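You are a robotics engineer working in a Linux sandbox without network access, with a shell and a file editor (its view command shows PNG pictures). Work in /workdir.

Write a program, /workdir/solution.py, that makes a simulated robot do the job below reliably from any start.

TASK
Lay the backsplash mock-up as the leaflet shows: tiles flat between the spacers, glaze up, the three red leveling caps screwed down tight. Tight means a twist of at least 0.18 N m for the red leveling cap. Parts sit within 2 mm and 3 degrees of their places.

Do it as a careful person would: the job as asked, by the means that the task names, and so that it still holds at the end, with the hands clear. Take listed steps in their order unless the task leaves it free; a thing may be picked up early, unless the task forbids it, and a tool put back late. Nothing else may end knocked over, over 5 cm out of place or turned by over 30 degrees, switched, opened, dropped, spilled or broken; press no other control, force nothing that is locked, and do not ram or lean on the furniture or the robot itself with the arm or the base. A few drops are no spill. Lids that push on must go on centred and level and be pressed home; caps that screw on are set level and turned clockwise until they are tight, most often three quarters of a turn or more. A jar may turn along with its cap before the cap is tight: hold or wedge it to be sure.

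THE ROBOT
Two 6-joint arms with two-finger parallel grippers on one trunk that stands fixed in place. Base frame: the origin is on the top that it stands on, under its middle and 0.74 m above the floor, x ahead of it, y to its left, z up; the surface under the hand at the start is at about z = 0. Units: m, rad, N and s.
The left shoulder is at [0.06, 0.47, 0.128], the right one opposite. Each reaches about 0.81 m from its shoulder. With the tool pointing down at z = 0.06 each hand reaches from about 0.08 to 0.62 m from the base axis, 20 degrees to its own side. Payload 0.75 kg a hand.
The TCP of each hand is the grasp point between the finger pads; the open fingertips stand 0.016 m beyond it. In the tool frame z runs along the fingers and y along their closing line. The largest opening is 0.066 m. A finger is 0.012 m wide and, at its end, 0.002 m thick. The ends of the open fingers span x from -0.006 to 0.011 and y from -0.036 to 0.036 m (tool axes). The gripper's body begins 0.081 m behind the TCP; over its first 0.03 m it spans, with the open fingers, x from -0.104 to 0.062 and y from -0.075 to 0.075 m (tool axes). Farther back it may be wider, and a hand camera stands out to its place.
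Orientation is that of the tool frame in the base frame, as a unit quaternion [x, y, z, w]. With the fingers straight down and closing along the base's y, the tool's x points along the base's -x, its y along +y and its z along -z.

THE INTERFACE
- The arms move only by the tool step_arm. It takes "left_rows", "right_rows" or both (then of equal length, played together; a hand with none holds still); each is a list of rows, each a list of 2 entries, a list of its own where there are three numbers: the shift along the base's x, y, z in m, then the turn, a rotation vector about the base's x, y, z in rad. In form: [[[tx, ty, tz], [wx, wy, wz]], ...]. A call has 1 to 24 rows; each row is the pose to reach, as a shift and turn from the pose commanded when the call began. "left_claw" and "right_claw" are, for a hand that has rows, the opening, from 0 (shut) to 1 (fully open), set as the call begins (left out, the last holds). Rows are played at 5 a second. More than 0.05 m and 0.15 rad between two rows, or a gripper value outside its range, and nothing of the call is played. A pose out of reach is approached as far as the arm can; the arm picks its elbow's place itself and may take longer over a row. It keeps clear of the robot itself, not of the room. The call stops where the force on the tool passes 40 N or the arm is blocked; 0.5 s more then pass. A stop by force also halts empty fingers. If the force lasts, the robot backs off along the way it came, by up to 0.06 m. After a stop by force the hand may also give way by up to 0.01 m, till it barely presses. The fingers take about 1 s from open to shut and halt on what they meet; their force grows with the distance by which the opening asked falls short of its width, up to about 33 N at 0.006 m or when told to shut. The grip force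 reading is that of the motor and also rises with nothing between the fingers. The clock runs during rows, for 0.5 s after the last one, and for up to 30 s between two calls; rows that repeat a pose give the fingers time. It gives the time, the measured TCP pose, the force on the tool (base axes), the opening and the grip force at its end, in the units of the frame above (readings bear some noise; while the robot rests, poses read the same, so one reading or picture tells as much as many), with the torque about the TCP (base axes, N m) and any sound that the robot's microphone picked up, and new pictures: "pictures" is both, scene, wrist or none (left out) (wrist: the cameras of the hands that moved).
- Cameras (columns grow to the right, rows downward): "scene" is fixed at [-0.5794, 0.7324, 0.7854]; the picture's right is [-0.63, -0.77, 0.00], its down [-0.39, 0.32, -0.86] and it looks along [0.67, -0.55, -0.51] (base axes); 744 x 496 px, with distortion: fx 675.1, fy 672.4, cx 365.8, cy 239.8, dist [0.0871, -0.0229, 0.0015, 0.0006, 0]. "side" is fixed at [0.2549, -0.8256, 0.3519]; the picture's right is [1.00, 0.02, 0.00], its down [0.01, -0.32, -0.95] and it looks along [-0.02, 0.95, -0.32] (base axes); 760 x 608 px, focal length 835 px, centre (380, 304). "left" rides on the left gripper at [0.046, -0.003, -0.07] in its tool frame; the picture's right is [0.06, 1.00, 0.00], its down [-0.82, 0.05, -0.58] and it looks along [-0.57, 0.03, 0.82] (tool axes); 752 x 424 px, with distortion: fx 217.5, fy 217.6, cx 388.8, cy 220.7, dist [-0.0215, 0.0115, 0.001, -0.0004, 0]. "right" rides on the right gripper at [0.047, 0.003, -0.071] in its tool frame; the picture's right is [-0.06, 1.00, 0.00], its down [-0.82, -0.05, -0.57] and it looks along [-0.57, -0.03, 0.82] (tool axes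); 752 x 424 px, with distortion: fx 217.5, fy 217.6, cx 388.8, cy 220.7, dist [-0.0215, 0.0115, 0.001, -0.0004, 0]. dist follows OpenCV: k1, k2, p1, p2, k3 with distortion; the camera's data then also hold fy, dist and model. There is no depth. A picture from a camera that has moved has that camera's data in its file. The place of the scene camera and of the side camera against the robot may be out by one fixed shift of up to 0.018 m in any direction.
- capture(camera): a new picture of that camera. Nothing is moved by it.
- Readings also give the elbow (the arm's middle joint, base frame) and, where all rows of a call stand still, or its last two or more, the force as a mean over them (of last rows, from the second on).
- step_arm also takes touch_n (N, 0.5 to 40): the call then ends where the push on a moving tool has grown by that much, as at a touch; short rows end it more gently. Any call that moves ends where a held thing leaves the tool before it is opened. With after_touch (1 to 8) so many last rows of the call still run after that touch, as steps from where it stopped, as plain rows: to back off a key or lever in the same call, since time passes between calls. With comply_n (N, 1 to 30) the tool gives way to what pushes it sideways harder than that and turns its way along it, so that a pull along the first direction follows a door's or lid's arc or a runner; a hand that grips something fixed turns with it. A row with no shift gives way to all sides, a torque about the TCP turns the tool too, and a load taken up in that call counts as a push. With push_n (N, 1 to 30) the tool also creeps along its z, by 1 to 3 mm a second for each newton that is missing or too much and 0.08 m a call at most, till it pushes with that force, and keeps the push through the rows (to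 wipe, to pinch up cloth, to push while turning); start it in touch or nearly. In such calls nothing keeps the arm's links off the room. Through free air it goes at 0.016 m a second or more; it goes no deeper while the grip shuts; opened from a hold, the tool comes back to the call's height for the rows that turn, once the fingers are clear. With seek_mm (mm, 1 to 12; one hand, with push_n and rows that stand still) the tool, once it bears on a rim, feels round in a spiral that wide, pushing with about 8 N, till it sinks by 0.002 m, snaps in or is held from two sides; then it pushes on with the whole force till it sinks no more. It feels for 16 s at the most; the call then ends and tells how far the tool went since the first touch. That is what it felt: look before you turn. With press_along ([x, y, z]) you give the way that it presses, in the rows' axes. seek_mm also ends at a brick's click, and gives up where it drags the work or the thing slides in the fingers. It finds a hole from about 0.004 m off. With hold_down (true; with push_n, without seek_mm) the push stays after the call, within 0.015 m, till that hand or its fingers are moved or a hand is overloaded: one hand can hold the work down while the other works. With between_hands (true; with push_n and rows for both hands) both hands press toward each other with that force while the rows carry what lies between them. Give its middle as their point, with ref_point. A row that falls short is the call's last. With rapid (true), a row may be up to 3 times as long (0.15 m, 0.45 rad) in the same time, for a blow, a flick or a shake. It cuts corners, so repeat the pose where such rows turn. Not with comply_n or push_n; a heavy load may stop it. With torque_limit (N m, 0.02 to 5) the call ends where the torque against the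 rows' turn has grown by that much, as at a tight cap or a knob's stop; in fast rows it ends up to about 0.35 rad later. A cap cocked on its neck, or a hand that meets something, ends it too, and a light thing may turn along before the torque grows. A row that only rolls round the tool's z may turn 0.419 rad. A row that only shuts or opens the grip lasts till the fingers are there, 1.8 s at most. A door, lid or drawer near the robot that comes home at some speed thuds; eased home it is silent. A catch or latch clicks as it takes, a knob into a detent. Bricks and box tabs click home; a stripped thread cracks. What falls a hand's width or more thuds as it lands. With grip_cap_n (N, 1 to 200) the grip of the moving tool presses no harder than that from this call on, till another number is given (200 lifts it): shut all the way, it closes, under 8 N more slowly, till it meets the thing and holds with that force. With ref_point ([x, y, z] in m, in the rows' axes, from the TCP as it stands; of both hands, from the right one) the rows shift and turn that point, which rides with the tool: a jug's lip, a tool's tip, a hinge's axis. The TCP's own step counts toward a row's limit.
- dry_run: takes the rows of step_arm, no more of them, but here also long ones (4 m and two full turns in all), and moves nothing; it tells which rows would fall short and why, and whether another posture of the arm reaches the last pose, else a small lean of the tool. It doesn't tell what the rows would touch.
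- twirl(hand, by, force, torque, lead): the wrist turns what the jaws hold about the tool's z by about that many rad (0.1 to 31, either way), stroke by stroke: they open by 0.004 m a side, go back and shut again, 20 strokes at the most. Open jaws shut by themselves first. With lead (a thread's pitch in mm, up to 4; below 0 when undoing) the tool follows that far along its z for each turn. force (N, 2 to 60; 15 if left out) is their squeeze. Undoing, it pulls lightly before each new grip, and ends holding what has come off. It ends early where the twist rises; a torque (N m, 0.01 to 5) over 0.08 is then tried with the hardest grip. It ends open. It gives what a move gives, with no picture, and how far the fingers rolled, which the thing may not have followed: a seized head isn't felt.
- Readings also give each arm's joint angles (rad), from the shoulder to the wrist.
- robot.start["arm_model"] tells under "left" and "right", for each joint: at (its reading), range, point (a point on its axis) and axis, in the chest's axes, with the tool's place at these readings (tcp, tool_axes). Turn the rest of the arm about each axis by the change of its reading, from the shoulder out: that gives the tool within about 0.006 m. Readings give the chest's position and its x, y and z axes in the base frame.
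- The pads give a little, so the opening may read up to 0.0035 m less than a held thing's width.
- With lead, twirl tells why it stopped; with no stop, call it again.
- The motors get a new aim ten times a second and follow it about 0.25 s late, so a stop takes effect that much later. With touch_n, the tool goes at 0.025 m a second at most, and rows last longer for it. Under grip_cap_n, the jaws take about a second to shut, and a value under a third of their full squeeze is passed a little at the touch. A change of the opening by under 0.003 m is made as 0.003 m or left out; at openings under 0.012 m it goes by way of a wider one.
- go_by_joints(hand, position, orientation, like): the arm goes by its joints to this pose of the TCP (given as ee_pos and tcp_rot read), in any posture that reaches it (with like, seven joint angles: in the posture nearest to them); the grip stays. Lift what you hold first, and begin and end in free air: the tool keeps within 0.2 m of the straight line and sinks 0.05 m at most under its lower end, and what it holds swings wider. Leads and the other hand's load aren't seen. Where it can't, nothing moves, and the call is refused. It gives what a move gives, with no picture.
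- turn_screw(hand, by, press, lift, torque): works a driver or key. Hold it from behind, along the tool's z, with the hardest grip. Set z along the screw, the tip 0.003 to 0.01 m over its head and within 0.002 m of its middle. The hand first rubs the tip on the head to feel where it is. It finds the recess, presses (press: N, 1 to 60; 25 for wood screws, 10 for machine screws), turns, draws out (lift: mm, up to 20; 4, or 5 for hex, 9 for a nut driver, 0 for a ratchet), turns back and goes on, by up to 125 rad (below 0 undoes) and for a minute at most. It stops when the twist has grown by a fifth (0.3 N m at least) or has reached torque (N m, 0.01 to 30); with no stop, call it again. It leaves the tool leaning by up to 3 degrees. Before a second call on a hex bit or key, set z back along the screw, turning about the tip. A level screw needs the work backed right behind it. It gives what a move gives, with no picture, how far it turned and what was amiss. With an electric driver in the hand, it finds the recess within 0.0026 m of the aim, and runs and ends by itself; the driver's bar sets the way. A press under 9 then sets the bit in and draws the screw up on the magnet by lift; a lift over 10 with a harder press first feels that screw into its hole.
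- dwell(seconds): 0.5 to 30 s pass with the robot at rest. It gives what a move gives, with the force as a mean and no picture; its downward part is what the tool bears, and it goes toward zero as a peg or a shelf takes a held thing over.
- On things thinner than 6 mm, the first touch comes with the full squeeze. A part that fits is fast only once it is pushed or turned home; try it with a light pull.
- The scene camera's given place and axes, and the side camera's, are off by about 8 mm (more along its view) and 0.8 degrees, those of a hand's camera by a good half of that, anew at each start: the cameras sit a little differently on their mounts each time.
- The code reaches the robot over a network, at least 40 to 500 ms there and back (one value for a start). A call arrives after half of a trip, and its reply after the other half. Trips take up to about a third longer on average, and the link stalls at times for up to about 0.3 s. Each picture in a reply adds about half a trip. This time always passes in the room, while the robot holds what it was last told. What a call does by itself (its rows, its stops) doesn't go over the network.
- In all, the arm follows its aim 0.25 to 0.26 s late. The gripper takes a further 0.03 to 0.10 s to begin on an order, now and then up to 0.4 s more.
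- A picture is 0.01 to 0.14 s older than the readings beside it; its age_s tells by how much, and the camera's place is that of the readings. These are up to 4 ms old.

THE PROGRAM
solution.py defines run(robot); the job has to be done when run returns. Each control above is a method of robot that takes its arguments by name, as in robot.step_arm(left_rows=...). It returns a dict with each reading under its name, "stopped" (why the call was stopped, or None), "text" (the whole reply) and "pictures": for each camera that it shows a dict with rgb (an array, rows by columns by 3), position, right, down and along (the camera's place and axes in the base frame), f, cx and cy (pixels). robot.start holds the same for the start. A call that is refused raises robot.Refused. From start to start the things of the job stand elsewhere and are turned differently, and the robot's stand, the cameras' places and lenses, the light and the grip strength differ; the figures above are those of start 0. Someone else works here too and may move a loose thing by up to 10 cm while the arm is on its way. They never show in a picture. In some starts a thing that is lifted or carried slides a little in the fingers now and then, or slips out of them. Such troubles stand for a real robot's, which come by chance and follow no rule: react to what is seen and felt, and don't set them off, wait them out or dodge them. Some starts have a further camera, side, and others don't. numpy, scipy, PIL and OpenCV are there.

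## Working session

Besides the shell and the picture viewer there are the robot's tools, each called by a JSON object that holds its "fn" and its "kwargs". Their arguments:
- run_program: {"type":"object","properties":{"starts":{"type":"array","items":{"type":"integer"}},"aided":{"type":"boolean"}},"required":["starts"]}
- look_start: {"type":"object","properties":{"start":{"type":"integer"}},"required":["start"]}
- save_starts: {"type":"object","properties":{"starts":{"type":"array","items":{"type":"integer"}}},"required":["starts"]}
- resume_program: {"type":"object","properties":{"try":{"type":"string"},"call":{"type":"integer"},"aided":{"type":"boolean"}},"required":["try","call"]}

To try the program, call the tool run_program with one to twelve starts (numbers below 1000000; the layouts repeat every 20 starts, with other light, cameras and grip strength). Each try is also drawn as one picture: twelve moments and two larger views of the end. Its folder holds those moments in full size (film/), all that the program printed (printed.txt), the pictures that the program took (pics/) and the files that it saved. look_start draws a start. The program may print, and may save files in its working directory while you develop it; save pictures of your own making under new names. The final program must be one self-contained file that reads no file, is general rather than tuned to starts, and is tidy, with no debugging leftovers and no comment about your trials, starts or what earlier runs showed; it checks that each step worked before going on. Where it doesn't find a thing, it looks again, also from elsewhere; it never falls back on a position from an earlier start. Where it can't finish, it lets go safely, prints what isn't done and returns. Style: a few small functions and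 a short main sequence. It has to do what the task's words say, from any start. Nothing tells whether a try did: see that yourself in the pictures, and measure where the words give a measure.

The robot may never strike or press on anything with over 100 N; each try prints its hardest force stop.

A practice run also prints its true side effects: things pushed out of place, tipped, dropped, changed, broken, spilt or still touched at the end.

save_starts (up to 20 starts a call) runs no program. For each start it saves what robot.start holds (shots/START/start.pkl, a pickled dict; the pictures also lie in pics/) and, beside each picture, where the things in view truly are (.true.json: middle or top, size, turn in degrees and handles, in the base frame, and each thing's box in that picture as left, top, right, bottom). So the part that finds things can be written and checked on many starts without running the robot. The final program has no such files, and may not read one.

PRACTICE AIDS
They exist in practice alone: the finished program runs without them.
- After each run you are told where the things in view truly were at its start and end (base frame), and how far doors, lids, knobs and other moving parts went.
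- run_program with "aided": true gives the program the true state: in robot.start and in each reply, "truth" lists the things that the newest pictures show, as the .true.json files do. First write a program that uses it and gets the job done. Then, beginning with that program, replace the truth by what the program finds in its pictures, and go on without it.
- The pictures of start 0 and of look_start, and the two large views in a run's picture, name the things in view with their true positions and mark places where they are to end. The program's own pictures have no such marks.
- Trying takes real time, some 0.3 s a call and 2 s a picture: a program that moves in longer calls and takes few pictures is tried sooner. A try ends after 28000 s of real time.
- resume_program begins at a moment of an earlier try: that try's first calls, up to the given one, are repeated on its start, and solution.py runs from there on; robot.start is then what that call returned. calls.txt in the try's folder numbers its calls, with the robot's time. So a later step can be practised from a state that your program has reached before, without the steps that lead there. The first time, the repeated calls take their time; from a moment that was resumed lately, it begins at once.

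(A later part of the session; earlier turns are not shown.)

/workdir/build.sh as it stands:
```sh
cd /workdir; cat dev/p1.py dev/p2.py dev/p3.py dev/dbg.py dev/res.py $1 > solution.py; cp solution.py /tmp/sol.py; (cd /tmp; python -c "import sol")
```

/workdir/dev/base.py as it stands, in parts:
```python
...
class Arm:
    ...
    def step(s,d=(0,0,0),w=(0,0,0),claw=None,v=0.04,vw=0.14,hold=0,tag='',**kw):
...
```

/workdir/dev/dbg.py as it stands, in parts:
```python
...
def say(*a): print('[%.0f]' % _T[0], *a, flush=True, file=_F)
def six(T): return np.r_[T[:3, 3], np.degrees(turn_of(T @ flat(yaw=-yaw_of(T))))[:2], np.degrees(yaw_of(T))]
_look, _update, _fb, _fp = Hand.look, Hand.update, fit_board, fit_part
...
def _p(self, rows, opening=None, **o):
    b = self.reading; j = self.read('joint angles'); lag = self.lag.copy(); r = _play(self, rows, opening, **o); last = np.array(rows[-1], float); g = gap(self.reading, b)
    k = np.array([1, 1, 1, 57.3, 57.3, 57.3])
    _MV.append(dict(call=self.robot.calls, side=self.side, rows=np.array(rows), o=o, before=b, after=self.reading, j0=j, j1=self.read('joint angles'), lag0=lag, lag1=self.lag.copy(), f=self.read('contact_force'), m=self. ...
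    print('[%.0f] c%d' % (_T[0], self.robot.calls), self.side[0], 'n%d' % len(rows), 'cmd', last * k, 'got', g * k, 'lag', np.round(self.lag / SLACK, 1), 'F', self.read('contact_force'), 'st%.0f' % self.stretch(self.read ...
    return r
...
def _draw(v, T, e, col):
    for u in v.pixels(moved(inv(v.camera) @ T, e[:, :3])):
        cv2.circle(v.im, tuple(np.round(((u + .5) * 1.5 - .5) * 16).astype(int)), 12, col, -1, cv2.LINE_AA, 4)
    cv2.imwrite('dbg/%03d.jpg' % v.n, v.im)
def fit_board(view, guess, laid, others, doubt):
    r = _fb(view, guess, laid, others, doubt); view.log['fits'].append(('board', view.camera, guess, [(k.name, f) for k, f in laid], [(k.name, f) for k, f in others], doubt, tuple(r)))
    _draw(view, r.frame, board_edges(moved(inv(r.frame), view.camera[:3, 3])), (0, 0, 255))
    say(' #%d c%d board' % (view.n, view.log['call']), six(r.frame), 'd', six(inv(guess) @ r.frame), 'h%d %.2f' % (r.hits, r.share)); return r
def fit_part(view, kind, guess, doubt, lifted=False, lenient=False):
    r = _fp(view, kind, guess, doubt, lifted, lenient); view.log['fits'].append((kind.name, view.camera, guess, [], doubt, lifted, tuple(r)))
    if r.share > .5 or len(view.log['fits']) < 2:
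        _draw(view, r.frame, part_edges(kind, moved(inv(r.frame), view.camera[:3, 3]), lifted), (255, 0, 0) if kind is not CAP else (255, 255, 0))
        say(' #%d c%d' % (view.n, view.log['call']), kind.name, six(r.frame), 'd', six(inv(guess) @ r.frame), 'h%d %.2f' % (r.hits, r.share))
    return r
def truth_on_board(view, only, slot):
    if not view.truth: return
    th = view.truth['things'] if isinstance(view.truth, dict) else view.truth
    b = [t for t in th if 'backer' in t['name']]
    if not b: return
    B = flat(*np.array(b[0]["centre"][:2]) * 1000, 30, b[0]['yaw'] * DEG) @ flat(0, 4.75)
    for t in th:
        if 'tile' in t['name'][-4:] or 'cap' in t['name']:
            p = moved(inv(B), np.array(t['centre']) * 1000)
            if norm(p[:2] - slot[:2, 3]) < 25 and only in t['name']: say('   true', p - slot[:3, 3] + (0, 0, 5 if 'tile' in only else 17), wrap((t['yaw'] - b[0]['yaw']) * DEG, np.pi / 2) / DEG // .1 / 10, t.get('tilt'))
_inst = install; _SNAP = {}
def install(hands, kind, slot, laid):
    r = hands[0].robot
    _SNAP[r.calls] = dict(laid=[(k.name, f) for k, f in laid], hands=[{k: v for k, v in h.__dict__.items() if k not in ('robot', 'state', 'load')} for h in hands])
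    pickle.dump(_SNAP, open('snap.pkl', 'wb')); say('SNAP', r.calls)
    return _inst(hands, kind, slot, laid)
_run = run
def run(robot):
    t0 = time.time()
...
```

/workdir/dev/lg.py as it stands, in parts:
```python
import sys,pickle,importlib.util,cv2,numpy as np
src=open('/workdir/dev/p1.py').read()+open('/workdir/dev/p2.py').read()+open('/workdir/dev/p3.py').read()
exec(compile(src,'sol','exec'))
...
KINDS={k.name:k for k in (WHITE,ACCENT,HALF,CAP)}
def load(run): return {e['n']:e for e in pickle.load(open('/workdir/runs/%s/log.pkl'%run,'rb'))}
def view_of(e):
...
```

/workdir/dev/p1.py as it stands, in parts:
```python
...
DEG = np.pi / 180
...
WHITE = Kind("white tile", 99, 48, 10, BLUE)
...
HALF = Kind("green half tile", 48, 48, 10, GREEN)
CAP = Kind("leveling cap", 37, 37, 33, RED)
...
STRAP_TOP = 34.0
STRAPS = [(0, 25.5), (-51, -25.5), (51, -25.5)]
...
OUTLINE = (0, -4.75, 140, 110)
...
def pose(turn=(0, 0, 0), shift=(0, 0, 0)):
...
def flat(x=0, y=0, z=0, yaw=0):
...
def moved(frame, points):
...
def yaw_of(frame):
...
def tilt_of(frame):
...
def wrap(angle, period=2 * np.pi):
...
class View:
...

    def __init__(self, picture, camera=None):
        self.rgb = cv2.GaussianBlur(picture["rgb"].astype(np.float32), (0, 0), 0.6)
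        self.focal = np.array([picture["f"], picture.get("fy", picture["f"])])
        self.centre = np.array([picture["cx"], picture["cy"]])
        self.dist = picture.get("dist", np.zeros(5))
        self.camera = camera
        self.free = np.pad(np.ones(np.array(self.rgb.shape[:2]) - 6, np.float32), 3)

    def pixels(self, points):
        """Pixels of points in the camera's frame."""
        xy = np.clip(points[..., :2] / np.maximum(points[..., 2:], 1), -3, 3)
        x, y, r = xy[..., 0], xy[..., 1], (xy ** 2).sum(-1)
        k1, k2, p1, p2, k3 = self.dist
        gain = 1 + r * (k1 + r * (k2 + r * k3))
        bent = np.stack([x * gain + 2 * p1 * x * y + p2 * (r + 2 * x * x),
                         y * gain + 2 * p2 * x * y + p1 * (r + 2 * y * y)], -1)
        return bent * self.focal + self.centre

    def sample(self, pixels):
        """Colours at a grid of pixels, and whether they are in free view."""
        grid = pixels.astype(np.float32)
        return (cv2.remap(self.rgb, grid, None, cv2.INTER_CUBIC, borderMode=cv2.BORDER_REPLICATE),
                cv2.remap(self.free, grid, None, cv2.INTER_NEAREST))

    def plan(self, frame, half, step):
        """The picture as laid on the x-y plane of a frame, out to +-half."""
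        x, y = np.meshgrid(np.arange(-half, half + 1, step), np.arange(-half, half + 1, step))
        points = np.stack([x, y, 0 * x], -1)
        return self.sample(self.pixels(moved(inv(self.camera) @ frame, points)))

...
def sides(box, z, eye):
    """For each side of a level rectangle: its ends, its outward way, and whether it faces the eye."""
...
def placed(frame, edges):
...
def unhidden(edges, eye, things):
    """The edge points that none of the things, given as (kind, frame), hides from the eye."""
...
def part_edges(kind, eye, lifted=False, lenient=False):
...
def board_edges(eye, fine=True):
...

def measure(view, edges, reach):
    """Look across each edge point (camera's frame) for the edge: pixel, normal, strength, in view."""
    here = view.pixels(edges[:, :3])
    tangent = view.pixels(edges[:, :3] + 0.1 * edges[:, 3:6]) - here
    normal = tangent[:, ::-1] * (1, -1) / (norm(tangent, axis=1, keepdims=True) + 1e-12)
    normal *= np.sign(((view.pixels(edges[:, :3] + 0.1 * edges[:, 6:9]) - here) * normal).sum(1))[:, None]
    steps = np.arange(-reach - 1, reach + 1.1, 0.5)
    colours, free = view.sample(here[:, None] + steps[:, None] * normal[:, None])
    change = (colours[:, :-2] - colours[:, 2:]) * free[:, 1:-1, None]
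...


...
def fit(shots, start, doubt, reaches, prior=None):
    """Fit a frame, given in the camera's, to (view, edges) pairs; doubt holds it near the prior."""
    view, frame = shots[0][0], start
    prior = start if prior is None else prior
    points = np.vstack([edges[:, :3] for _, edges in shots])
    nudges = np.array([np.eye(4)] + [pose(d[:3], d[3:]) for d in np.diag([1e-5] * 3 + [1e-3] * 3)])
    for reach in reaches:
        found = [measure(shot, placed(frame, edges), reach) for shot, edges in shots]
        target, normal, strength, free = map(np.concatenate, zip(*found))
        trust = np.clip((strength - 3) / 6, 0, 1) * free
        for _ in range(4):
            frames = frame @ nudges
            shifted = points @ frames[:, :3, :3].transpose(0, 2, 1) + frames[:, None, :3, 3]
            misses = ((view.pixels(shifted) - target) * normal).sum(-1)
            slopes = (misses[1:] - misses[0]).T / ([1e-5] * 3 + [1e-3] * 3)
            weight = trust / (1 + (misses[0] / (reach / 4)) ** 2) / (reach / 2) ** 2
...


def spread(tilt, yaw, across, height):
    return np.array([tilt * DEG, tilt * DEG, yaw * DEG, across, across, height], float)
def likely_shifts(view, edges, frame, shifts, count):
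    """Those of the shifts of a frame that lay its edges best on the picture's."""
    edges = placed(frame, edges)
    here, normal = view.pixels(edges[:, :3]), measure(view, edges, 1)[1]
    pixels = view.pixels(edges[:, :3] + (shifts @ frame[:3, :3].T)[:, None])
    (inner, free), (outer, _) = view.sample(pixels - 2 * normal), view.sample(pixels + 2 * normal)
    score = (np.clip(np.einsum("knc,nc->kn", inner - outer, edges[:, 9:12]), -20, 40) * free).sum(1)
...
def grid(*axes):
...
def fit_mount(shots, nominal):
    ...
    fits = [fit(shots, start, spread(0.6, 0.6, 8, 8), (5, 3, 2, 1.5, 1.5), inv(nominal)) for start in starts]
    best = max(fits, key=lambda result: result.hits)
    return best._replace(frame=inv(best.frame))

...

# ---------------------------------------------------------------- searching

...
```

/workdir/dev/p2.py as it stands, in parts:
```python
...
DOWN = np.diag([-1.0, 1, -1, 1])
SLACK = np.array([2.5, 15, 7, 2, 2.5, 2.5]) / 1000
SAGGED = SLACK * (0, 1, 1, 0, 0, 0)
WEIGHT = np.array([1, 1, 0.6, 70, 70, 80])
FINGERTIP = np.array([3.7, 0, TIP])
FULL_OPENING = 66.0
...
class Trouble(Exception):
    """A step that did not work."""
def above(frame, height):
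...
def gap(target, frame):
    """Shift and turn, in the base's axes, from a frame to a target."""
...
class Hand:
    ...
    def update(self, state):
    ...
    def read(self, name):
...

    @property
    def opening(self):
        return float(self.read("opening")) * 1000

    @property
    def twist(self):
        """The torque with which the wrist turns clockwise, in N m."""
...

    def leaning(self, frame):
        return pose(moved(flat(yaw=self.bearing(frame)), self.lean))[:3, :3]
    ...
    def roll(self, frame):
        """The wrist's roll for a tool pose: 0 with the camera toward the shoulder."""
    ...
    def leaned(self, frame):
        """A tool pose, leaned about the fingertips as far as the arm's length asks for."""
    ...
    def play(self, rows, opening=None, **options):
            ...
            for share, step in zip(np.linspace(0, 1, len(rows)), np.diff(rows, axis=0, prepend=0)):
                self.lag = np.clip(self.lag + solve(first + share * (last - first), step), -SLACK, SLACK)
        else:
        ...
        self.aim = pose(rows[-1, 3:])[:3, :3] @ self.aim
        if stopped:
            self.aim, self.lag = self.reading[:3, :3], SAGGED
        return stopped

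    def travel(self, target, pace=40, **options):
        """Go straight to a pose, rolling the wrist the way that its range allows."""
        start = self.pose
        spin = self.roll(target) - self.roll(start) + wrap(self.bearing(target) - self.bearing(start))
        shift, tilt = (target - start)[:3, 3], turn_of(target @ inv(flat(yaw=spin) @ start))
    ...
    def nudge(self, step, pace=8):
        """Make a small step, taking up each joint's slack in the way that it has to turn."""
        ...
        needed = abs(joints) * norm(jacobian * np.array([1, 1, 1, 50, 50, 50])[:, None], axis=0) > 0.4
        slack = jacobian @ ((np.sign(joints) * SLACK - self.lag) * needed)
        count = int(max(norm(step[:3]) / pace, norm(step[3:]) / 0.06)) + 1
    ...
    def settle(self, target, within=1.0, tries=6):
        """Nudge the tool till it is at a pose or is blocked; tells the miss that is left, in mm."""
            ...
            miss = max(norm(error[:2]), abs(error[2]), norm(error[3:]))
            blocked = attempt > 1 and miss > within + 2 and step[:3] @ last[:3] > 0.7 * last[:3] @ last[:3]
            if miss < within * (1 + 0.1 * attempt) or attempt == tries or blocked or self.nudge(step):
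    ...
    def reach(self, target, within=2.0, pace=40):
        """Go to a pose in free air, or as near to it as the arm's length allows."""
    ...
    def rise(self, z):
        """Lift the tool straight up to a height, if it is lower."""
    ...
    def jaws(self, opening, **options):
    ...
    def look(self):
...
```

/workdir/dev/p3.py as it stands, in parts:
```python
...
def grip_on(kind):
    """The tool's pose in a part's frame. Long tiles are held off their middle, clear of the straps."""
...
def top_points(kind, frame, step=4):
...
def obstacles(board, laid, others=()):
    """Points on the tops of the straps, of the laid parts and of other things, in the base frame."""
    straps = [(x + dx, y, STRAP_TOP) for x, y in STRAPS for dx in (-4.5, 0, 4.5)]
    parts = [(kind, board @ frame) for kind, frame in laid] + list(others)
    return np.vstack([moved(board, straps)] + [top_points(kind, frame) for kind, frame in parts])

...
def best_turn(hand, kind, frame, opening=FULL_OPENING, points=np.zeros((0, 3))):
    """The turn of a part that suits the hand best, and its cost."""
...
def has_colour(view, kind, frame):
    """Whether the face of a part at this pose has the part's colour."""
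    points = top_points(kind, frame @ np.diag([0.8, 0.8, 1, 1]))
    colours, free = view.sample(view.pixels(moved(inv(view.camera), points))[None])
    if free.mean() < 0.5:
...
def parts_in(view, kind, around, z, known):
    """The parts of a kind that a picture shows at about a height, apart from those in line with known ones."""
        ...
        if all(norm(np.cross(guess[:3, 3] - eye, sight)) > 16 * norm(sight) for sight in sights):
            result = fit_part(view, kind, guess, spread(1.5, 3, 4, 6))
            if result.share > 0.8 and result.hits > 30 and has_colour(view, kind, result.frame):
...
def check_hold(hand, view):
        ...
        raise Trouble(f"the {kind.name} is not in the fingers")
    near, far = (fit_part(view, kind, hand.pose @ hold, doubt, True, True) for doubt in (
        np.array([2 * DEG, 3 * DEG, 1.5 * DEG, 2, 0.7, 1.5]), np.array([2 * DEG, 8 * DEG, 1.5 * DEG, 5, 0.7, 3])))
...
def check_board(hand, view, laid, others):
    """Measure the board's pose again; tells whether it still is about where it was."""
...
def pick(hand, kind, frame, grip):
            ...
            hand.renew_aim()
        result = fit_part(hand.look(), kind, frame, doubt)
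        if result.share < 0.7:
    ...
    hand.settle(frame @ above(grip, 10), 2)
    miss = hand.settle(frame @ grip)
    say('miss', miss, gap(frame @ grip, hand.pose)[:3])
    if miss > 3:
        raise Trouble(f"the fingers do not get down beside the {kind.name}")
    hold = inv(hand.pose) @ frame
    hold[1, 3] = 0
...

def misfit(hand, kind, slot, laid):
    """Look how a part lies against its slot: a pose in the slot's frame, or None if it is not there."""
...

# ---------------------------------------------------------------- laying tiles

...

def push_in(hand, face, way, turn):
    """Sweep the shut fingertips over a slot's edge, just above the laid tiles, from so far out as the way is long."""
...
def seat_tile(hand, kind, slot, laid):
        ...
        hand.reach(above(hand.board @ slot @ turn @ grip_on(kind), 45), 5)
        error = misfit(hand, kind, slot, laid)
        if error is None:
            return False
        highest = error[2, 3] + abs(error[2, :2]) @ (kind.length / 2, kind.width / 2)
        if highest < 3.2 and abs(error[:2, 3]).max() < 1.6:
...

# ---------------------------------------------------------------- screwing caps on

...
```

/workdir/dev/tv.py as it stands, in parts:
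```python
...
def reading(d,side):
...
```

```bash
cd /workdir && python - <<'EOF'
def edit(path,pairs=(),cuts=()):
    s=open(path).read()
    for a,b in pairs:
        assert a in s,a
        s=s.replace(a,b)
    for a,b,new in cuts:
        i=s.index(a); j=s.index(b,i); s=s[:i]+new+s[j:]
    open(path,'w').write(s)
edit('dev/p1.py',[
('def __init__(self, picture, camera=None):','def __init__(self, picture, camera=np.eye(4)):'),
('''    def sample(self, pixels):''','''    def project(self, frame, points):
        """Pixels of points that are given in a frame, or in each of several."""
        frame = inv(self.camera) @ frame
        return self.pixels(points @ frame[..., :3, :3].swapaxes(-1, -2) + frame[..., None, :3, 3])

    def sample(self, pixels):'''),
('''        points = np.stack([x, y, 0 * x], -1)
        return self.sample(self.pixels(moved(inv(self.camera) @ frame, points)))''','''        return self.sample(self.project(frame, np.stack([x, y, 0 * x], -1)))'''),
('''def measure(view, edges, reach):
    """Look across each edge point (camera's frame) for the edge: pixel, normal, strength, in view."""
    here = view.pixels(edges[:, :3])
    tangent = view.pixels(edges[:, :3] + 0.1 * edges[:, 3:6]) - here
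''','''def measure(view, edges, frame, reach):
    """Look across each edge point for the edge: its pixel, normal and strength, and whether it is in view."""
    here = view.project(frame, edges[:, :3])
    tangent = view.project(frame, edges[:, :3] + 0.1 * edges[:, 3:6]) - here
'''),
('view.pixels(edges[:, :3] + 0.1 * edges[:, 6:9])','view.project(frame, edges[:, :3] + 0.1 * edges[:, 6:9])'),
('''    """Fit a frame, given in the camera's, to (view, edges) pairs; doubt holds it near the prior."""
    view, frame = shots[0][0], start
    prior = start if prior is None else prior
    points = np.vstack([edges[:, :3] for _, edges in shots])
''','''    """Fit a frame to (view, edges) pairs; doubt holds it near the prior."""
    frame, prior = start, start if prior is None else prior
'''),
('found = [measure(shot, placed(frame, edges), reach) for shot, edges in shots]','found = [measure(view, edges, frame, reach) for view, edges in shots]'),
('''            frames = frame @ nudges
            shifted = points @ frames[:, :3, :3].transpose(0, 2, 1) + frames[:, None, :3, 3]
            misses = ((view.pixels(shifted) - target) * normal).sum(-1)
''','''            pixels = np.hstack([view.project(frame @ nudges, edges[:, :3]) for view, edges in shots])
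            misses = ((pixels - target) * normal).sum(-1)
'''),
('''    edges = placed(frame, edges)
    here, normal = view.pixels(edges[:, :3]), measure(view, edges, 1)[1]
    pixels = view.pixels(edges[:, :3] + (shifts @ frame[:3, :3].T)[:, None])
''','''    normal = measure(view, edges, frame, 1)[1]
    pixels = view.project(frame, edges[:, :3] + shifts[:, None])
'''),
('''    best = max(fits, key=lambda result: result.hits)
    return best._replace(frame=inv(best.frame))''','''    return best_of(fits)._replace(frame=inv(best_of(fits).frame))'''),
('''def spread(tilt''','''def best_of(fits):
    return max(fits, key=lambda result: result.hits)


def spread(tilt'''),
],[
('def fit_board','# ---------------------------------------------------------------- searching','''def fit_board(view, guess, laid, others, doubt):
    """The board's pose near a guess. Laid parts are given in its frame, others in the base's."""
    eye = view.eye(guess)
    others = [(kind, inv(guess) @ frame) for kind, frame in others]
    edges = [unhidden(board_edges(eye), eye, laid + others)]
    for kind, frame in laid:
        outline = placed(frame, part_edges(kind, view.eye(guess @ frame)))[::3]
        edges.append(unhidden(outline, eye, others + [part for part in laid if part[0] is CAP and kind is not CAP]))
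    shots = [(view, np.vstack(edges))]
    coarse = [(view, unhidden(board_edges(eye, False), eye, laid + others))]
    steps = np.linspace(-2, 2, 17) * doubt[3]
    starts = [guess, fit(coarse, guess, doubt, (16, 12, 8, 5, 3)).frame]
    starts += likely_shifts(*shots[0], guess, grid(steps, steps, (-doubt[5], 0, doubt[5])), 2)
    return best_of(fit(shots, start, doubt, (6, 4, 3, 2, 1.5), guess) for start in starts)


def fit_part(views, kind, guess, doubt, lifted=False, lenient=False):
    """A tile's or a cap's pose near a guess; lenient, where anything may lie behind or beside it."""
    shots = [(view, part_edges(kind, view.eye(guess), lifted, lenient)) for view in views]
    steps = np.linspace(-2, 2, 11)
    shifts = grid(steps * doubt[3], steps * doubt[4], steps[1::2] * doubt[5])
    starts = [guess] + [start for shot in shots for start in likely_shifts(*shot, guess, shifts, 2)]
    near = fit(shots, guess, doubt, (2, 2, 2, 1.5))
    far = best_of(fit(shots, start, doubt, (6, 4, 3, 2, 1.5), guess) for start in starts)
    return far if far.hits > near.hits * (1.12 if lifted else 1) else near


''')])
edit('dev/p1.py',[('''    def pixels(self, points):''','''    def eye(self, frame):
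        """The camera's place in a frame."""
        return moved(inv(frame), self.camera[:3, 3])

    def pixels(self, points):''')])
edit('dev/p2.py',[
('''SLACK = np.array([2.5, 15, 7, 2, 2.5, 2.5]) / 1000
SAGGED = SLACK * (0, 1, 1, 0, 0, 0)
''',''),
('''    def leaning(self, frame):''','''    @property
    def slack(self):
        """How far friction holds each joint back from its command; at the shoulder it grows with the reach."""
        return np.array([2.5, 5 + norm(self.reading[:2, 3] - self.shoulder) / 50, 7, 2, 3, 2]) / 1000

    def leaning(self, frame):'''),
('-SLACK, SLACK)','-self.slack, self.slack)'),
('np.sign(joints) * SLACK','np.sign(joints) * self.slack'),
('''        if stopped:
            self.aim, self.lag = self.reading[:3, :3], SAGGED
        return stopped
''','''        if stopped:
            self.note_new_aim()
        return stopped

    def note_new_aim(self):
        """The command has been set to the reading, and the shoulder and the elbow have sagged."""
        self.aim, self.lag = self.reading[:3, :3], self.slack * (0, 1, 1, 0, 0, 0)
'''),
('''        self.aim, self.lag = self.reading[:3, :3], SAGGED
        self.update(self.robot.go''','''        self.note_new_aim()
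        self.update(self.robot.go'''),
('blocked = attempt > 1 and miss','blocked = attempt > (1 if step[2] < -2 else 3) and miss'),
])
edit('dev/p3.py',[
('''    straps = [(x + dx, y, STRAP_TOP) for x, y in STRAPS for dx in (-4.5, 0, 4.5)]
''','''    straps = [(x + dx, y, STRAP_TOP) for x, y in STRAPS for dx in (-4.5, 0, 4.5)]
    outline = np.vstack([np.linspace(start, end, 60) for start, end, _, _ in sides(OUTLINE, 0, 0)])
'''),
('np.vstack([moved(board, straps)] +','np.vstack([moved(board, straps), moved(board, outline)] +'),
('Points on the tops of the straps, of the laid parts','Points on the tops of the straps, of the board\'s rim, of the laid parts'),
('view.sample(view.pixels(moved(inv(view.camera), points))[None])','view.sample(view.project(frame, points[None]))'),
('points = top_points(kind, frame @ np.diag([0.8, 0.8, 1, 1]))','points = 0.8 * top_points(kind, np.eye(4))'),
('result = fit_part(view, kind, guess, spread(1.5, 3, 4, 6))','result = fit_part([view], kind, guess, spread(1.5, 3, 4, 6))'),
('fit_part(view, kind, hand.pose @ hold','fit_part([view], kind, hand.pose @ hold'),
('fit_part(hand.look(), kind, frame, doubt)','fit_part([hand.look()], kind, frame, doubt)'),
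('''    miss = hand.settle(frame @ grip)
    say('miss', miss, gap(frame @ grip, hand.pose)[:3])
    if miss > 3:
''','''    hand.settle(frame @ grip)
    miss = gap(frame @ grip, hand.pose)
    say('miss', miss[:3])
    if miss[2] < -3 or norm(miss[:2]) > 5:
'''),
('error = misfit(hand, kind, slot, laid)\n        if error is None:\n            return False\n        height','error = misfit(kind, [look_at_slot(hand, kind, slot, laid)])\n        if error is None:\n            return False\n        height'),
],[
('def misfit','# ---------------------------------------------------------------- laying tiles','''def look_at_slot(hand, kind, slot, laid):
    """A picture of a part at its slot, with the camera's pose in the slot's frame."""
    view = hand.look()
    if not check_board(hand, view, laid, [(kind, hand.board @ slot)]):
        raise Trouble("the board is not where it was")
    view.camera = inv(hand.board @ slot) @ view.camera
    truth_on_board(view, kind.name[-4:], slot)
    return view


def misfit(kind, views):
    """A part's pose in the frame of its slot, or None if it is not there."""
    doubt = spread(1, 1, 1, 4) if kind is CAP else spread(4, 1.5, 2.5, 2)
    best = best_of(fit_part(views, kind, flat(z=up), doubt, lenient=True) for up in (0, 4))
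    if kind is not CAP:
        seated = fit_part(views, kind, flat(), spread(0.05, 0.5, 0.5, 0.15), lenient=True)
        say('free', six(best.frame), '%.2f' % best.share, 'tight', six(seated.frame), '%.2f' % seated.share)
        if seated.hits > 0.88 * best.hits and abs(seated.frame[:2, 3]).max() < 1.4:
            best = seated
    say('misfit', six(best.frame), '%.2f' % best.share)
    return best.frame if best.share > 0.55 else None


'''),
('def push_in','# ---------------------------------------------------------------- screwing','''def push_in(hand, edge, outward, overhang, turn):
    """Sweep the shut fingertips in over a point of a slot's edge, just above the laid tiles."""
    half = 3 + 3.5 * abs(turn[:3, 0] @ outward)
    start, middle, end = (hand.leaned(hand.board @ flat(*(edge + outward * (half + out))) @ turn @ flat(*FINGERTIP) @ DOWN)
                          for out in (overhang + 4.5, overhang - 0.5, -3))
    hand.reach(above(start, 25), 4)
    hand.settle(above(start, 8), 2)
    hand.settle(start, 1.0)
    for station in (middle, end):
        say('push', moved(inv(hand.board), moved(hand.pose, FINGERTIP)) - edge, 'lean %.0f' % (tilt_of(start) / DEG))
        if gap(station, hand.pose)[2] < 4:
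            hand.nudge(gap(station, hand.pose), pace=2)
    say('pushed', moved(inv(hand.board), moved(hand.pose, FINGERTIP)) - edge)
    hand.nudge(gap(above(middle, 5), hand.pose))
    hand.rise(hand.pose[2, 3] + 22)


def push_home(hand, kind, slot, turn, error):
    """Push a tile that rests on its spacers into its slot, from each side on which it stands over or is raised."""
    off = error[:2, 3] + 25 * error[2, :2]
    skew = wrap(yaw_of(error), np.pi / 2) * (kind.length - kind.width)
    end = np.sign(skew * off[1]) * (abs(skew) > 1.5)
    off[1] += end * skew
    hand.jaws(0)
    for axis in (0, 1) if kind is WHITE and not end else (1, 0):
        if abs(off[axis]) > min(1.5, 0.9 * abs(off).max()):
            outward = np.eye(3)[axis] * np.sign(off[axis])
            middle = slot[:3, 3] + outward * (kind.length, kind.width, 0) / 2 + (0, 0, 2.6)
            points = [middle + (along, 0, 0) for along in ((30 * end, 24, -24) if axis else (0,))]
            point = max(points, key=lambda point: min(20, *norm(point[:2] - STRAPS, axis=1)))
            push_in(hand, point, outward, abs(error[axis, 3]) + axis * abs(skew), turn)


def look_at_tile(hand, kind, slot, turn, laid):
    """Two pictures of a tile at its slot: from across it, on the field's side if the wrist allows, and from along it."""
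    along = above(hand.board @ slot @ turn @ grip_on(kind), 45)
    across = min((above(hand.board @ slot @ turn @ flat(yaw=yaw) @ grip_on(HALF), 45) for yaw in (-np.pi / 2, np.pi / 2)),
                 key=lambda tool: (abs(hand.roll(tool)) > 150 * DEG, norm((tool @ hand.mount - hand.board)[:2, 3])))
    hand.jaws(FULL_OPENING)
    views = []
    for tool in (across, along):
        hand.rise(along[2, 3])
        hand.reach(tool, 8)
        views.append(look_at_slot(hand, kind, slot, laid))
    return views


def seat_tile(hand, kind, slot, laid):
    """Push a tile home till it is seen to lie flat in its slot; tells whether it was there."""
    turn = best_turn(hand, kind, hand.board @ slot, 56, obstacles(hand.board, []))[0]
    for _ in range(5):
        error = misfit(kind, look_at_tile(hand, kind, slot, turn, laid))
        if error is None:
            return False
        highest = error[2, 3] + abs(error[2, :2]) @ (kind.length / 2, kind.width / 2)
        if highest < 2.5 and abs(error[:2, 3]).max() < 1.6:
            return True
        push_home(hand, kind, slot, turn, error)
    raise Trouble(f"the {kind.name} does not settle between its spacers")


''')])
edit('dev/dbg.py',[
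("np.round(self.lag / SLACK, 1)","np.round(self.lag / self.slack, 1)"),
("v.pixels(moved(inv(v.camera) @ T, e[:, :3]))","v.project(T, e[:, :3])"),
],[('def fit_part','def truth_on_board','''def fit_part(views, kind, guess, doubt, lifted=False, lenient=False):
    r = _fp(views, kind, guess, doubt, lifted, lenient)
    for view in views:
        view.log['fits'].append((kind.name, view.camera, guess, [v.n for v in views], doubt, lifted, tuple(r)))
        if r.share > .5 or len(view.log['fits']) < 2: _draw(view, r.frame, part_edges(kind, view.eye(r.frame), lifted), (255, 0, 0) if kind is not CAP else (255, 255, 0))
    if r.share > .5 or len(view.log['fits']) < 2:
        say(' #%d c%d' % (view.n, view.log['call']), kind.name, six(r.frame), 'd', six(inv(guess) @ r.frame), 'h%d %.2f' % (r.hits, r.share))
    return r
''')])
EOF
sh build.sh && cat > /tmp/t.py <<'EOF'
exec(open('/workdir/dev/lg.py').read())
L=load('020_start1')
for n in (1,3,5,68):
    e=L[n]; v=view_of(e)
    for f in e['fits'][:2]:
        v.camera=f[1]
        r=fit_board(v,f[2],[(KINDS[k],x) for k,x in f[3]],[(KINDS[k],x) for k,x in f[4]],f[5]) if f[0]=='board' else fit_part([v],KINDS[f[0]],f[2],f[4],f[5],n==68)
        print(n,f[0],six(inv(r.frame)@f[-1][0]),round(r.hits),round(f[-1][1]))
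e=L[3];v=view_of(e); print([six(x) for x in parts_in(v,WHITE,(330,295),14,[])])
print(obstacles(flat(300,0,30),[]).shape)
EOF
python /tmp/t.py
```

```text
1 board [ 0.0  0.0 -0.0 -0.0  0.0  0.0] 579 579
1 board [ 0.0 -0.0  0.0  0.0  0.0  0.0] 354 354
3 white tile [ 0.0 -0.0 -0.0 -0.0 -0.0  0.0] 184 184
3 white tile [ 0.0 -0.0 -0.0  0.0  0.0 -0.0] 182 182
5 white tile [-0.0 -0.0  0.0  0.0  0.0  0.0] 189 189
68 board [ 0.0  0.0  0.0 -0.0  0.0  0.0] 606 606
68 white tile [ 0.0  0.0 -0.0 -0.0 -0.0 -0.0] 192 192
[array([435.4, 355.5,  28.9,   0.1,  -0.6,  87.6]), array([347.3, 228.2,  29.4,  -0.4,  -0.3,  87.2]), array([265.7, 232.3,  29.4,  -0.2,  -0.2,  87.3]), array([271.9, 363.3,  28.7,   0.1,  -0.2,  87.4])]
(249, 3)
```

{"fn": "run_program", "kwargs": {"starts": [1,3,17,2], "aided": true}}

```text
start 1: the program ran to its end; ended at 1471 s after 798 calls; force stops 0; side effects: none; picture: runs/021_start1/film.png
truly, at the start (base frame, m): tile backer board middle [0.329, 0.011, 0.032], turned -93.0 degrees; white field tile middle [0.268, 0.366, 0.021], turned -90.0 degrees; white field tile middle [0.268, 0.234, 0.021], turned -90.0 degrees; white field tile middle [0.35, 0.234, 0.021], turned -90.0 degrees; white field tile middle [0.432, 0.366, 0.021], turned -90.0 degrees; green accent tile middle [0.35, 0.366, 0.021], turned -90.0 degrees; green half tile middle [0.374, -0.253, 0.021], turned -97.0 degrees; green half tile middle [0.364, -0.339, 0.021], turned -97.0 degrees; red leveling cap middle [0.293, -0.215, 0.026], turned -97.0 degrees; red leveling cap middle [0.284, -0.286, 0.026], turned -97.0 degrees; red leveling cap middle [0.276, -0.357, 0.026], turned -97.0 degrees; black accent tile middle [0.432, 0.234, 0.021], turned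 -90.0 degrees; wide tile carrier middle [0.35, 0.3, 0.008], turned -90.0 degrees; tile leaflet middle [0.583, 0.024, 0.133], turned -90.0 degrees; small tile carrier middle [0.329, -0.291, 0.008], turned -97.0 degrees; orange crew t-shirt middle [0.557, -0.418, 0.044], its own corners (two of the hem, then the upper outer ends) [[0.463, -0.425, 0.003], [0.567, -0.399, 0.002], [0.476, -0.546, 0.012], [0.488, -0.358, 0.001]], the middle of its top edge [0.667, -0.449, 0.005], 12% lying open
truly, at the end (base frame, m): tile backer board middle [0.329, 0.012, 0.032], turned -92.0 degrees; white field tile middle [0.284, 0.065, 0.035], turned -92.0 degrees; white field tile middle [0.386, 0.061, 0.035], turned -92.0 degrees; white field tile middle [0.382, -0.041, 0.035], turned 88.0 degrees; white field tile middle [0.281, -0.037, 0.035], turned -92.0 degrees; green accent tile middle [0.334, 0.012, 0.035], turned -92.0 degrees; green half tile middle [0.337, 0.088, 0.035], turned 178.0 degrees; green half tile middle [0.331, -0.064, 0.035], turned 178.0 degrees; red leveling cap middle [0.31, 0.064, 0.056], turned 57.0 degrees; red leveling cap middle [0.359, 0.011, 0.056], turned 88.0 degrees; red leveling cap middle [0.306, -0.038, 0.056], turned 72.0 degrees; wide tile carrier middle [0.35, 0.3, 0.008], turned -90.0 degrees; small tile carrier middle [0.329, -0.291, 0.008], turned -97.0 degrees; black accent tile middle [0.432, 0.234, 0.021], turned -90.0 degrees; orange crew t-shirt middle [0.557, -0.418, 0.044], its own corners (two of the hem, then the upper outer ends) [[0.463, -0.425, 0.003], [0.567, -0.399, 0.002], [0.476, -0.546, 0.012], [0.488, -0.358, 0.001]], the middle of its top edge [0.667, -0.449, 0.005], 12% lying open; tile leaflet middle [0.583,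 0.024, 0.133], turned -90.0 degrees

start 3: the program ran to its end; ended at 845 s after 533 calls; force stops 0; side effects: none; picture: runs/021_start3/film.png
truly, at the start (base frame, m): tile backer board middle [0.352, 0.003, 0.032], turned -83.0 degrees; white field tile middle [0.268, 0.366, 0.021], turned -90.0 degrees; white field tile middle [0.268, 0.234, 0.021], turned -90.0 degrees; white field tile middle [0.35, 0.234, 0.021], turned -90.0 degrees; white field tile middle [0.432, 0.366, 0.021], turned -90.0 degrees; green accent tile middle [0.35, 0.366, 0.021], turned -90.0 degrees; green half tile middle [0.349, -0.238, 0.021], turned 118.0 degrees; green half tile middle [0.385, -0.331, 0.021], turned -79.0 degrees; red leveling cap middle [0.278, -0.235, 0.026], turned -79.0 degrees; red leveling cap middle [0.293, -0.305, 0.026], turned -79.0 degrees; red leveling cap middle [0.324, -0.361, 0.026], turned -15.0 degrees; small tile carrier middle [0.337, -0.296, 0.008], turned -79.0 degrees; black accent tile middle [0.432, 0.234, 0.021], turned -90.0 degrees; wide tile carrier middle [0.35, 0.3, 0.008], turned -90.0 degrees; tile leaflet middle [0.605, -0.019, 0.133], turned -91.0 degrees; orange crew t-shirt middle [0.557, -0.418, 0.044], its own corners (two of the hem, then the upper outer ends) [[0.463, -0.425, 0.003], [0.567, -0.399, 0.002], [0.476, -0.546, 0.012], [0.488, -0.358, 0.001]], the middle of its top edge [0.667, -0.449, 0.005], 12% lying open
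truly, at the end (base frame, m): tile backer board middle [0.352, 0.003, 0.032], turned -83.0 degrees; white field tile middle [0.263, 0.363, 0.021], turned -89.0 degrees; white field tile middle [0.402, 0.061, 0.035], turned -83.0 degrees; white field tile middle [0.414, -0.04, 0.035], turned 97.0 degrees; white field tile middle [0.431, 0.365, 0.021], turned -90.0 degrees; green accent tile middle [0.357, 0.004, 0.035], turned -83.0 degrees; green half tile middle [0.348, 0.08, 0.035], turned 7.0 degrees; green half tile middle [0.367, -0.072, 0.035], turned 7.0 degrees; red leveling cap middle [0.278, -0.235, 0.026], turned -79.0 degrees; red leveling cap middle [0.293, -0.305, 0.026], turned -79.0 degrees; red leveling cap middle [0.324, -0.361, 0.026], turned -15.0 degrees; small tile carrier middle [0.337, -0.296, 0.008], turned -79.0 degrees; wide tile carrier middle [0.347, 0.299, 0.008], turned -89.0 degrees; black accent tile middle [0.43, 0.234, 0.021], turned -89.0 degrees; orange crew t-shirt middle [0.557, -0.418, 0.044], its own corners (two of the hem, then the upper outer ends) [[0.463, -0.425, 0.003], [0.567, -0.399, 0.002], [0.476, -0.546, 0.012], [0.488, -0.358, 0.001]], the middle of its top edge [0.667, -0.449, 0.005], 12% lying open; tile leaflet middle [0.605, -0.019, 0.133], turned -91.0 degrees
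Not done: white tile, white tile, leveling cap, leveling cap, leveling cap - there is no place to pass the white tile from hand to hand

start 17: the program ran to its end; ended at 1267 s after 694 calls; force stops 0; side effects: none; picture: runs/021_start17/film.png
truly, at the start (base frame, m): tile backer board middle [0.29, -0.046, 0.032], turned -19.0 degrees; white field tile middle [0.262, 0.317, 0.021], turned -87.0 degrees; white field tile middle [0.269, 0.185, 0.021], turned -87.0 degrees; white field tile middle [0.351, 0.189, 0.021], turned -87.0 degrees; white field tile middle [0.426, 0.325, 0.021], turned -87.0 degrees; green accent tile middle [0.344, 0.321, 0.021], turned -87.0 degrees; green half tile middle [0.39, -0.291, 0.021], turned -92.0 degrees; green half tile middle [0.379, -0.362, 0.021], turned -62.0 degrees; red leveling cap middle [0.306, -0.259, 0.026], turned -92.0 degrees; red leveling cap middle [0.289, -0.341, 0.026], turned 48.0 degrees; red leveling cap middle [0.301, -0.403, 0.026], turned -92.0 degrees; black accent tile middle [0.433, 0.194, 0.021], turned -87.0 degrees; wide tile carrier middle [0.347, 0.255, 0.008], turned -87.0 degrees; small tile carrier middle [0.348, -0.332, 0.008], turned -92.0 degrees; tile leaflet middle [0.612, -0.073, 0.133], turned -94.0 degrees; orange crew t-shirt middle [0.557, -0.468, 0.044], its own corners (two of the hem, then the upper outer ends) [[0.463, -0.475, 0.003], [0.567, -0.449, 0.002], [0.476, -0.596, 0.012], [0.488, -0.408, 0.001]], the middle of its top edge [0.667, -0.499, 0.005], 12% lying open
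truly, at the end (base frame, m): tile backer board middle [0.29, -0.048, 0.032], turned -19.0 degrees; white field tile middle [0.226, -0.075, 0.035], turned -19.0 degrees; white field tile middle [0.26, 0.022, 0.035], turned -19.0 degrees; white field tile middle [0.356, -0.011, 0.035], turned -19.0 degrees; white field tile middle [0.323, -0.108, 0.035], turned -19.0 degrees; green accent tile middle [0.291, -0.043, 0.035], turned -18.0 degrees; green half tile middle [0.364, -0.067, 0.035], turned 71.0 degrees; green half tile middle [0.219, -0.019, 0.035], turned -109.0 degrees; red leveling cap middle [0.299, -0.019, 0.056], turned 86.0 degrees; red leveling cap middle [0.331, -0.084, 0.056], turned -111.0 degrees; red leveling cap middle [0.235, -0.051, 0.056], turned 91.0 degrees; wide tile carrier middle [0.344, 0.254, 0.008], turned -86.0 degrees; small tile carrier middle [0.348, -0.333, 0.008], turned -93.0 degrees; black accent tile middle [0.43, 0.194, 0.021], turned -86.0 degrees; orange crew t-shirt middle [0.557, -0.468, 0.044], its own corners (two of the hem, then the upper outer ends) [[0.463, -0.475, 0.003], [0.567, -0.449, 0.002], [0.476, -0.596, 0.012], [0.488, -0.408, 0.001]], the middle of its top edge [0.667, -0.499, 0.005], 12% lying open; tile leaflet middle [0.612, -0.073, 0.133], turned -94.0 degrees

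start 2: the program ran to its end; ended at 1014 s after 628 calls; force stops 0; side effects: none; picture: runs/021_start2/film.png
truly, at the start (base frame, m): tile backer board middle [0.317, -0.005, 0.032], turned 176.0 degrees; white field tile middle [0.277, 0.362, 0.021], turned -91.0 degrees; white field tile middle [0.275, 0.23, 0.021], turned -91.0 degrees; white field tile middle [0.357, 0.229, 0.021], turned -91.0 degrees; white field tile middle [0.441, 0.361, 0.021], turned -91.0 degrees; green accent tile middle [0.359, 0.361, 0.021], turned -91.0 degrees; green half tile middle [0.376, -0.229, 0.021], turned -86.0 degrees; green half tile middle [0.382, -0.315, 0.021], turned -86.0 degrees; red leveling cap middle [0.289, -0.206, 0.026], turned -86.0 degrees; red leveling cap middle [0.294, -0.278, 0.026], turned -86.0 degrees; red leveling cap middle [0.28, -0.364, 0.026], turned 78.0 degrees; small tile carrier middle [0.339, -0.275, 0.008], turned -86.0 degrees; black accent tile middle [0.439, 0.229, 0.021], turned -91.0 degrees; orange crew t-shirt middle [0.557, -0.418, 0.044], its own corners (two of the hem, then the upper outer ends) [[0.463, -0.425, 0.003], [0.567, -0.399, 0.002], [0.476, -0.546, 0.012], [0.488, -0.358, 0.001]], the middle of its top edge [0.667, -0.449, 0.005], 12% lying open; wide tile carrier middle [0.358, 0.295, 0.008], turned -91.0 degrees; tile leaflet middle [0.609, 0.056, 0.133], turned -88.0 degrees
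truly, at the end (base frame, m): tile backer board middle [0.316, -0.006, 0.032], turned 176.0 degrees; white field tile middle [0.37, 0.036, 0.035], turned -4.0 degrees; white field tile middle [0.363, -0.066, 0.035], turned -4.0 degrees; white field tile middle [0.261, -0.059, 0.035], turned -4.0 degrees; white field tile middle [0.269, 0.043, 0.035], turned 176.0 degrees; green accent tile middle [0.316, -0.012, 0.035], turned -4.0 degrees; green half tile middle [0.239, -0.006, 0.035], turned -94.0 degrees; green half tile middle [0.392, -0.017, 0.035], turned 86.0 degrees; red leveling cap middle [0.368, 0.011, 0.056], turned -28.0 degrees; red leveling cap middle [0.266, 0.018, 0.056], turned 94.0 degrees; red leveling cap middle [0.314, -0.037, 0.056], turned -107.0 degrees; wide tile carrier middle [0.354, 0.295, 0.008], turned -90.0 degrees; small tile carrier middle [0.339, -0.275, 0.008], turned -86.0 degrees; black accent tile middle [0.436, 0.229, 0.021], turned -90.0 degrees; orange crew t-shirt middle [0.557, -0.418, 0.044], its own corners (two of the hem, then the upper outer ends) [[0.463, -0.425, 0.003], [0.567, -0.399, 0.002], [0.476, -0.546, 0.012], [0.488, -0.358, 0.001]], the middle of its top edge [0.667, -0.449, 0.005], 12% lying open; tile leaflet middle [0.609, 0.056, 0.133], turned -88.0 degrees
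```

```bash
cd /workdir && cat > dev/sum.py <<'EOF'
import re,sys,glob,numpy as np
np.set_printoptions(suppress=True, linewidth=200, precision=1, floatmode='fixed')
num=lambda s:np.array([float(x) for x in s.split()])
for r in sorted(sum((glob.glob('/workdir/runs/%s*'%a) for a in sys.argv[1:]),[])):
    out=[];t=None;notes=[];tw=[];pz=[]
    for l in open(r+'/say.txt'):
        m=re.search(r'===== (.*?) \[(.*?)\]',l)
        if m: out.append(m.group(1).split()[-2][0].upper() if 'cap' not in l else 'C');t=None
        if ' relay ' in l: out[-1]+='r'
        m=re.search(r'   true \[(.*?)\]',l)
        if m: t=num(m.group(1))
        m=re.search(r'free \[(.*?)\] (\S+) tight \[(.*?)\] (\S+)',l)
        if m:
            f,fs,g,gs=num(m.group(1)),float(m.group(2)),num(m.group(3)),float(m.group(4)); out[-1]+='.'
            if t is not None:
                ratio=gs/fs
                if (t[2]<1 and (ratio<0.92 or abs(g[:2]).max()>1.1 or gs<0.7)) or (t[2]>=1 and ratio>0.78 and abs(g[:2]).max()<1.8) or (t[2]>=1 and (abs(f[:3]-t).max()>2.2 or fs<0.7)): notes.append('%s %s true %s free %s %.2f tight %s %.2f'%(l.split()[0],out[-1],t,f,fs,g[[0,1,5]],gs))
        if ' turned ' in l: out[-1]+='.'; last=float(re.search(r'twist (\S+)',l).group(1))
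        m=re.search(r'\] twist (\S+)',l)
        if m and 'roll' in l and float(m.group(1))>=.33: tw.append(m.group(1))
        m=re.search(r'\] push(ed)? \[(.*?)\]',l)
        if m: pz.append(num(m.group(2))[2])
        if 'TROUBLE' in l or 'SOUND' in l or 'FAR' in l or ('STOP' in l and 'torque grew' not in l): notes.append(out[-1]+' '+l.strip()[:130] if out else l.strip()[:130])
    print(r[14:],' '.join(out),'twist',*tw,'push z %.1f..%.1f'%(min(pz,default=0),max(pz,default=0)),l.strip())
    for n in notes: print('    ',n)
EOF
python dev/sum.py 021; grep '=====' runs/021_start3/say.txt
```

```text
021_start1 Wr......... W.. A. Hr.. H.. W.. W.. Cr.... Cr.... C.... twist 0.34 0.36 0.34 push z -4.3..2.6 [1471] real 1458 cpu 64
     Wr..... [266] TROUBLE the white tile does not settle between its spacers
     [716] Hr.. true [-0.8  1.6  0.0] free [-0.3  0.3  0.3 -1.7 -2.0  0.0] 0.98 tight [-0.1  0.2 -0.1] 0.86
     [897] W.. true [-0.4 -0.0  0.0] free [ 0.1 -0.2  0.5 -3.6  0.3 -0.4] 0.67 tight [ 0.3 -0.2 -0.2] 0.65
021_start17 Wr. W.. Ar. H... H.. Wr.. Wr.. C.... C.... C.... twist 0.33 0.37 0.33 0.37 push z -2.1..1.9 [1267] real 1304 cpu 53
     [336] Ar. true [0.3 0.6 0.0] free [ 0.1  0.4  0.0 -2.1  1.1 -0.2] 0.90 tight [-0.4  0.3 -0.1] 0.77
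     [449] H.. true [-0.3  1.4  0.0] free [ 0.1  1.0  0.2 -2.3  3.6  0.1] 0.83 tight [-0.2  0.6  0.2] 0.69
     [481] H... true [-0.3  1.4  0.0] free [-0.0  0.8  0.1 -2.6  2.4  0.1] 0.94 tight [-0.2  0.5  0.1] 0.73
021_start2 Wr. Wr.. A. H.. H.. W.. W.. Cr.... C.... C.... twist 0.36 0.35 0.34 push z -2.5..3.7 [1014] real 1072 cpu 49
     [376] H.. true [-0.1  0.9  0.0] free [-0.2  0.0 -0.1  0.9 -2.4 -0.3] 0.96 tight [-0.0  0.1 -0.1] 0.84
021_start3 Wr..... W... A. Hr.. H.. W twist push z -4.4..2.2 [845] real 724 cpu 60
     [391] A. true [-0.4  0.3  0.0] free [-0.1 -0.5 -0.5  3.7  0.4 -0.1] 0.83 tight [-0.1 -0.1 -0.1] 0.71
     W [642] TROUBLE there is no place to pass the white tile from hand to hand
     W [703] TROUBLE there is no place to pass the white tile from hand to hand
     W [765] TROUBLE there is no place to pass the white tile from hand to hand
     W [825] TROUBLE there is no place to pass the white tile from hand to hand
[22] ===== white tile [51.0 51.0] [644.4 570.5]
[231] ===== white tile [-51.0  51.0] [557.5 645.1]
[340] ===== green accent tile [0.0 0.0] [570.4 575.0]
[391] ===== green half tile [-76.5   0.0] [507.7 635.4]
[504] ===== green half tile [76.5  0.0] [641.3 515.9]
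[614] ===== white tile [ 51.0 -51.0] [599.4 503.6]
```

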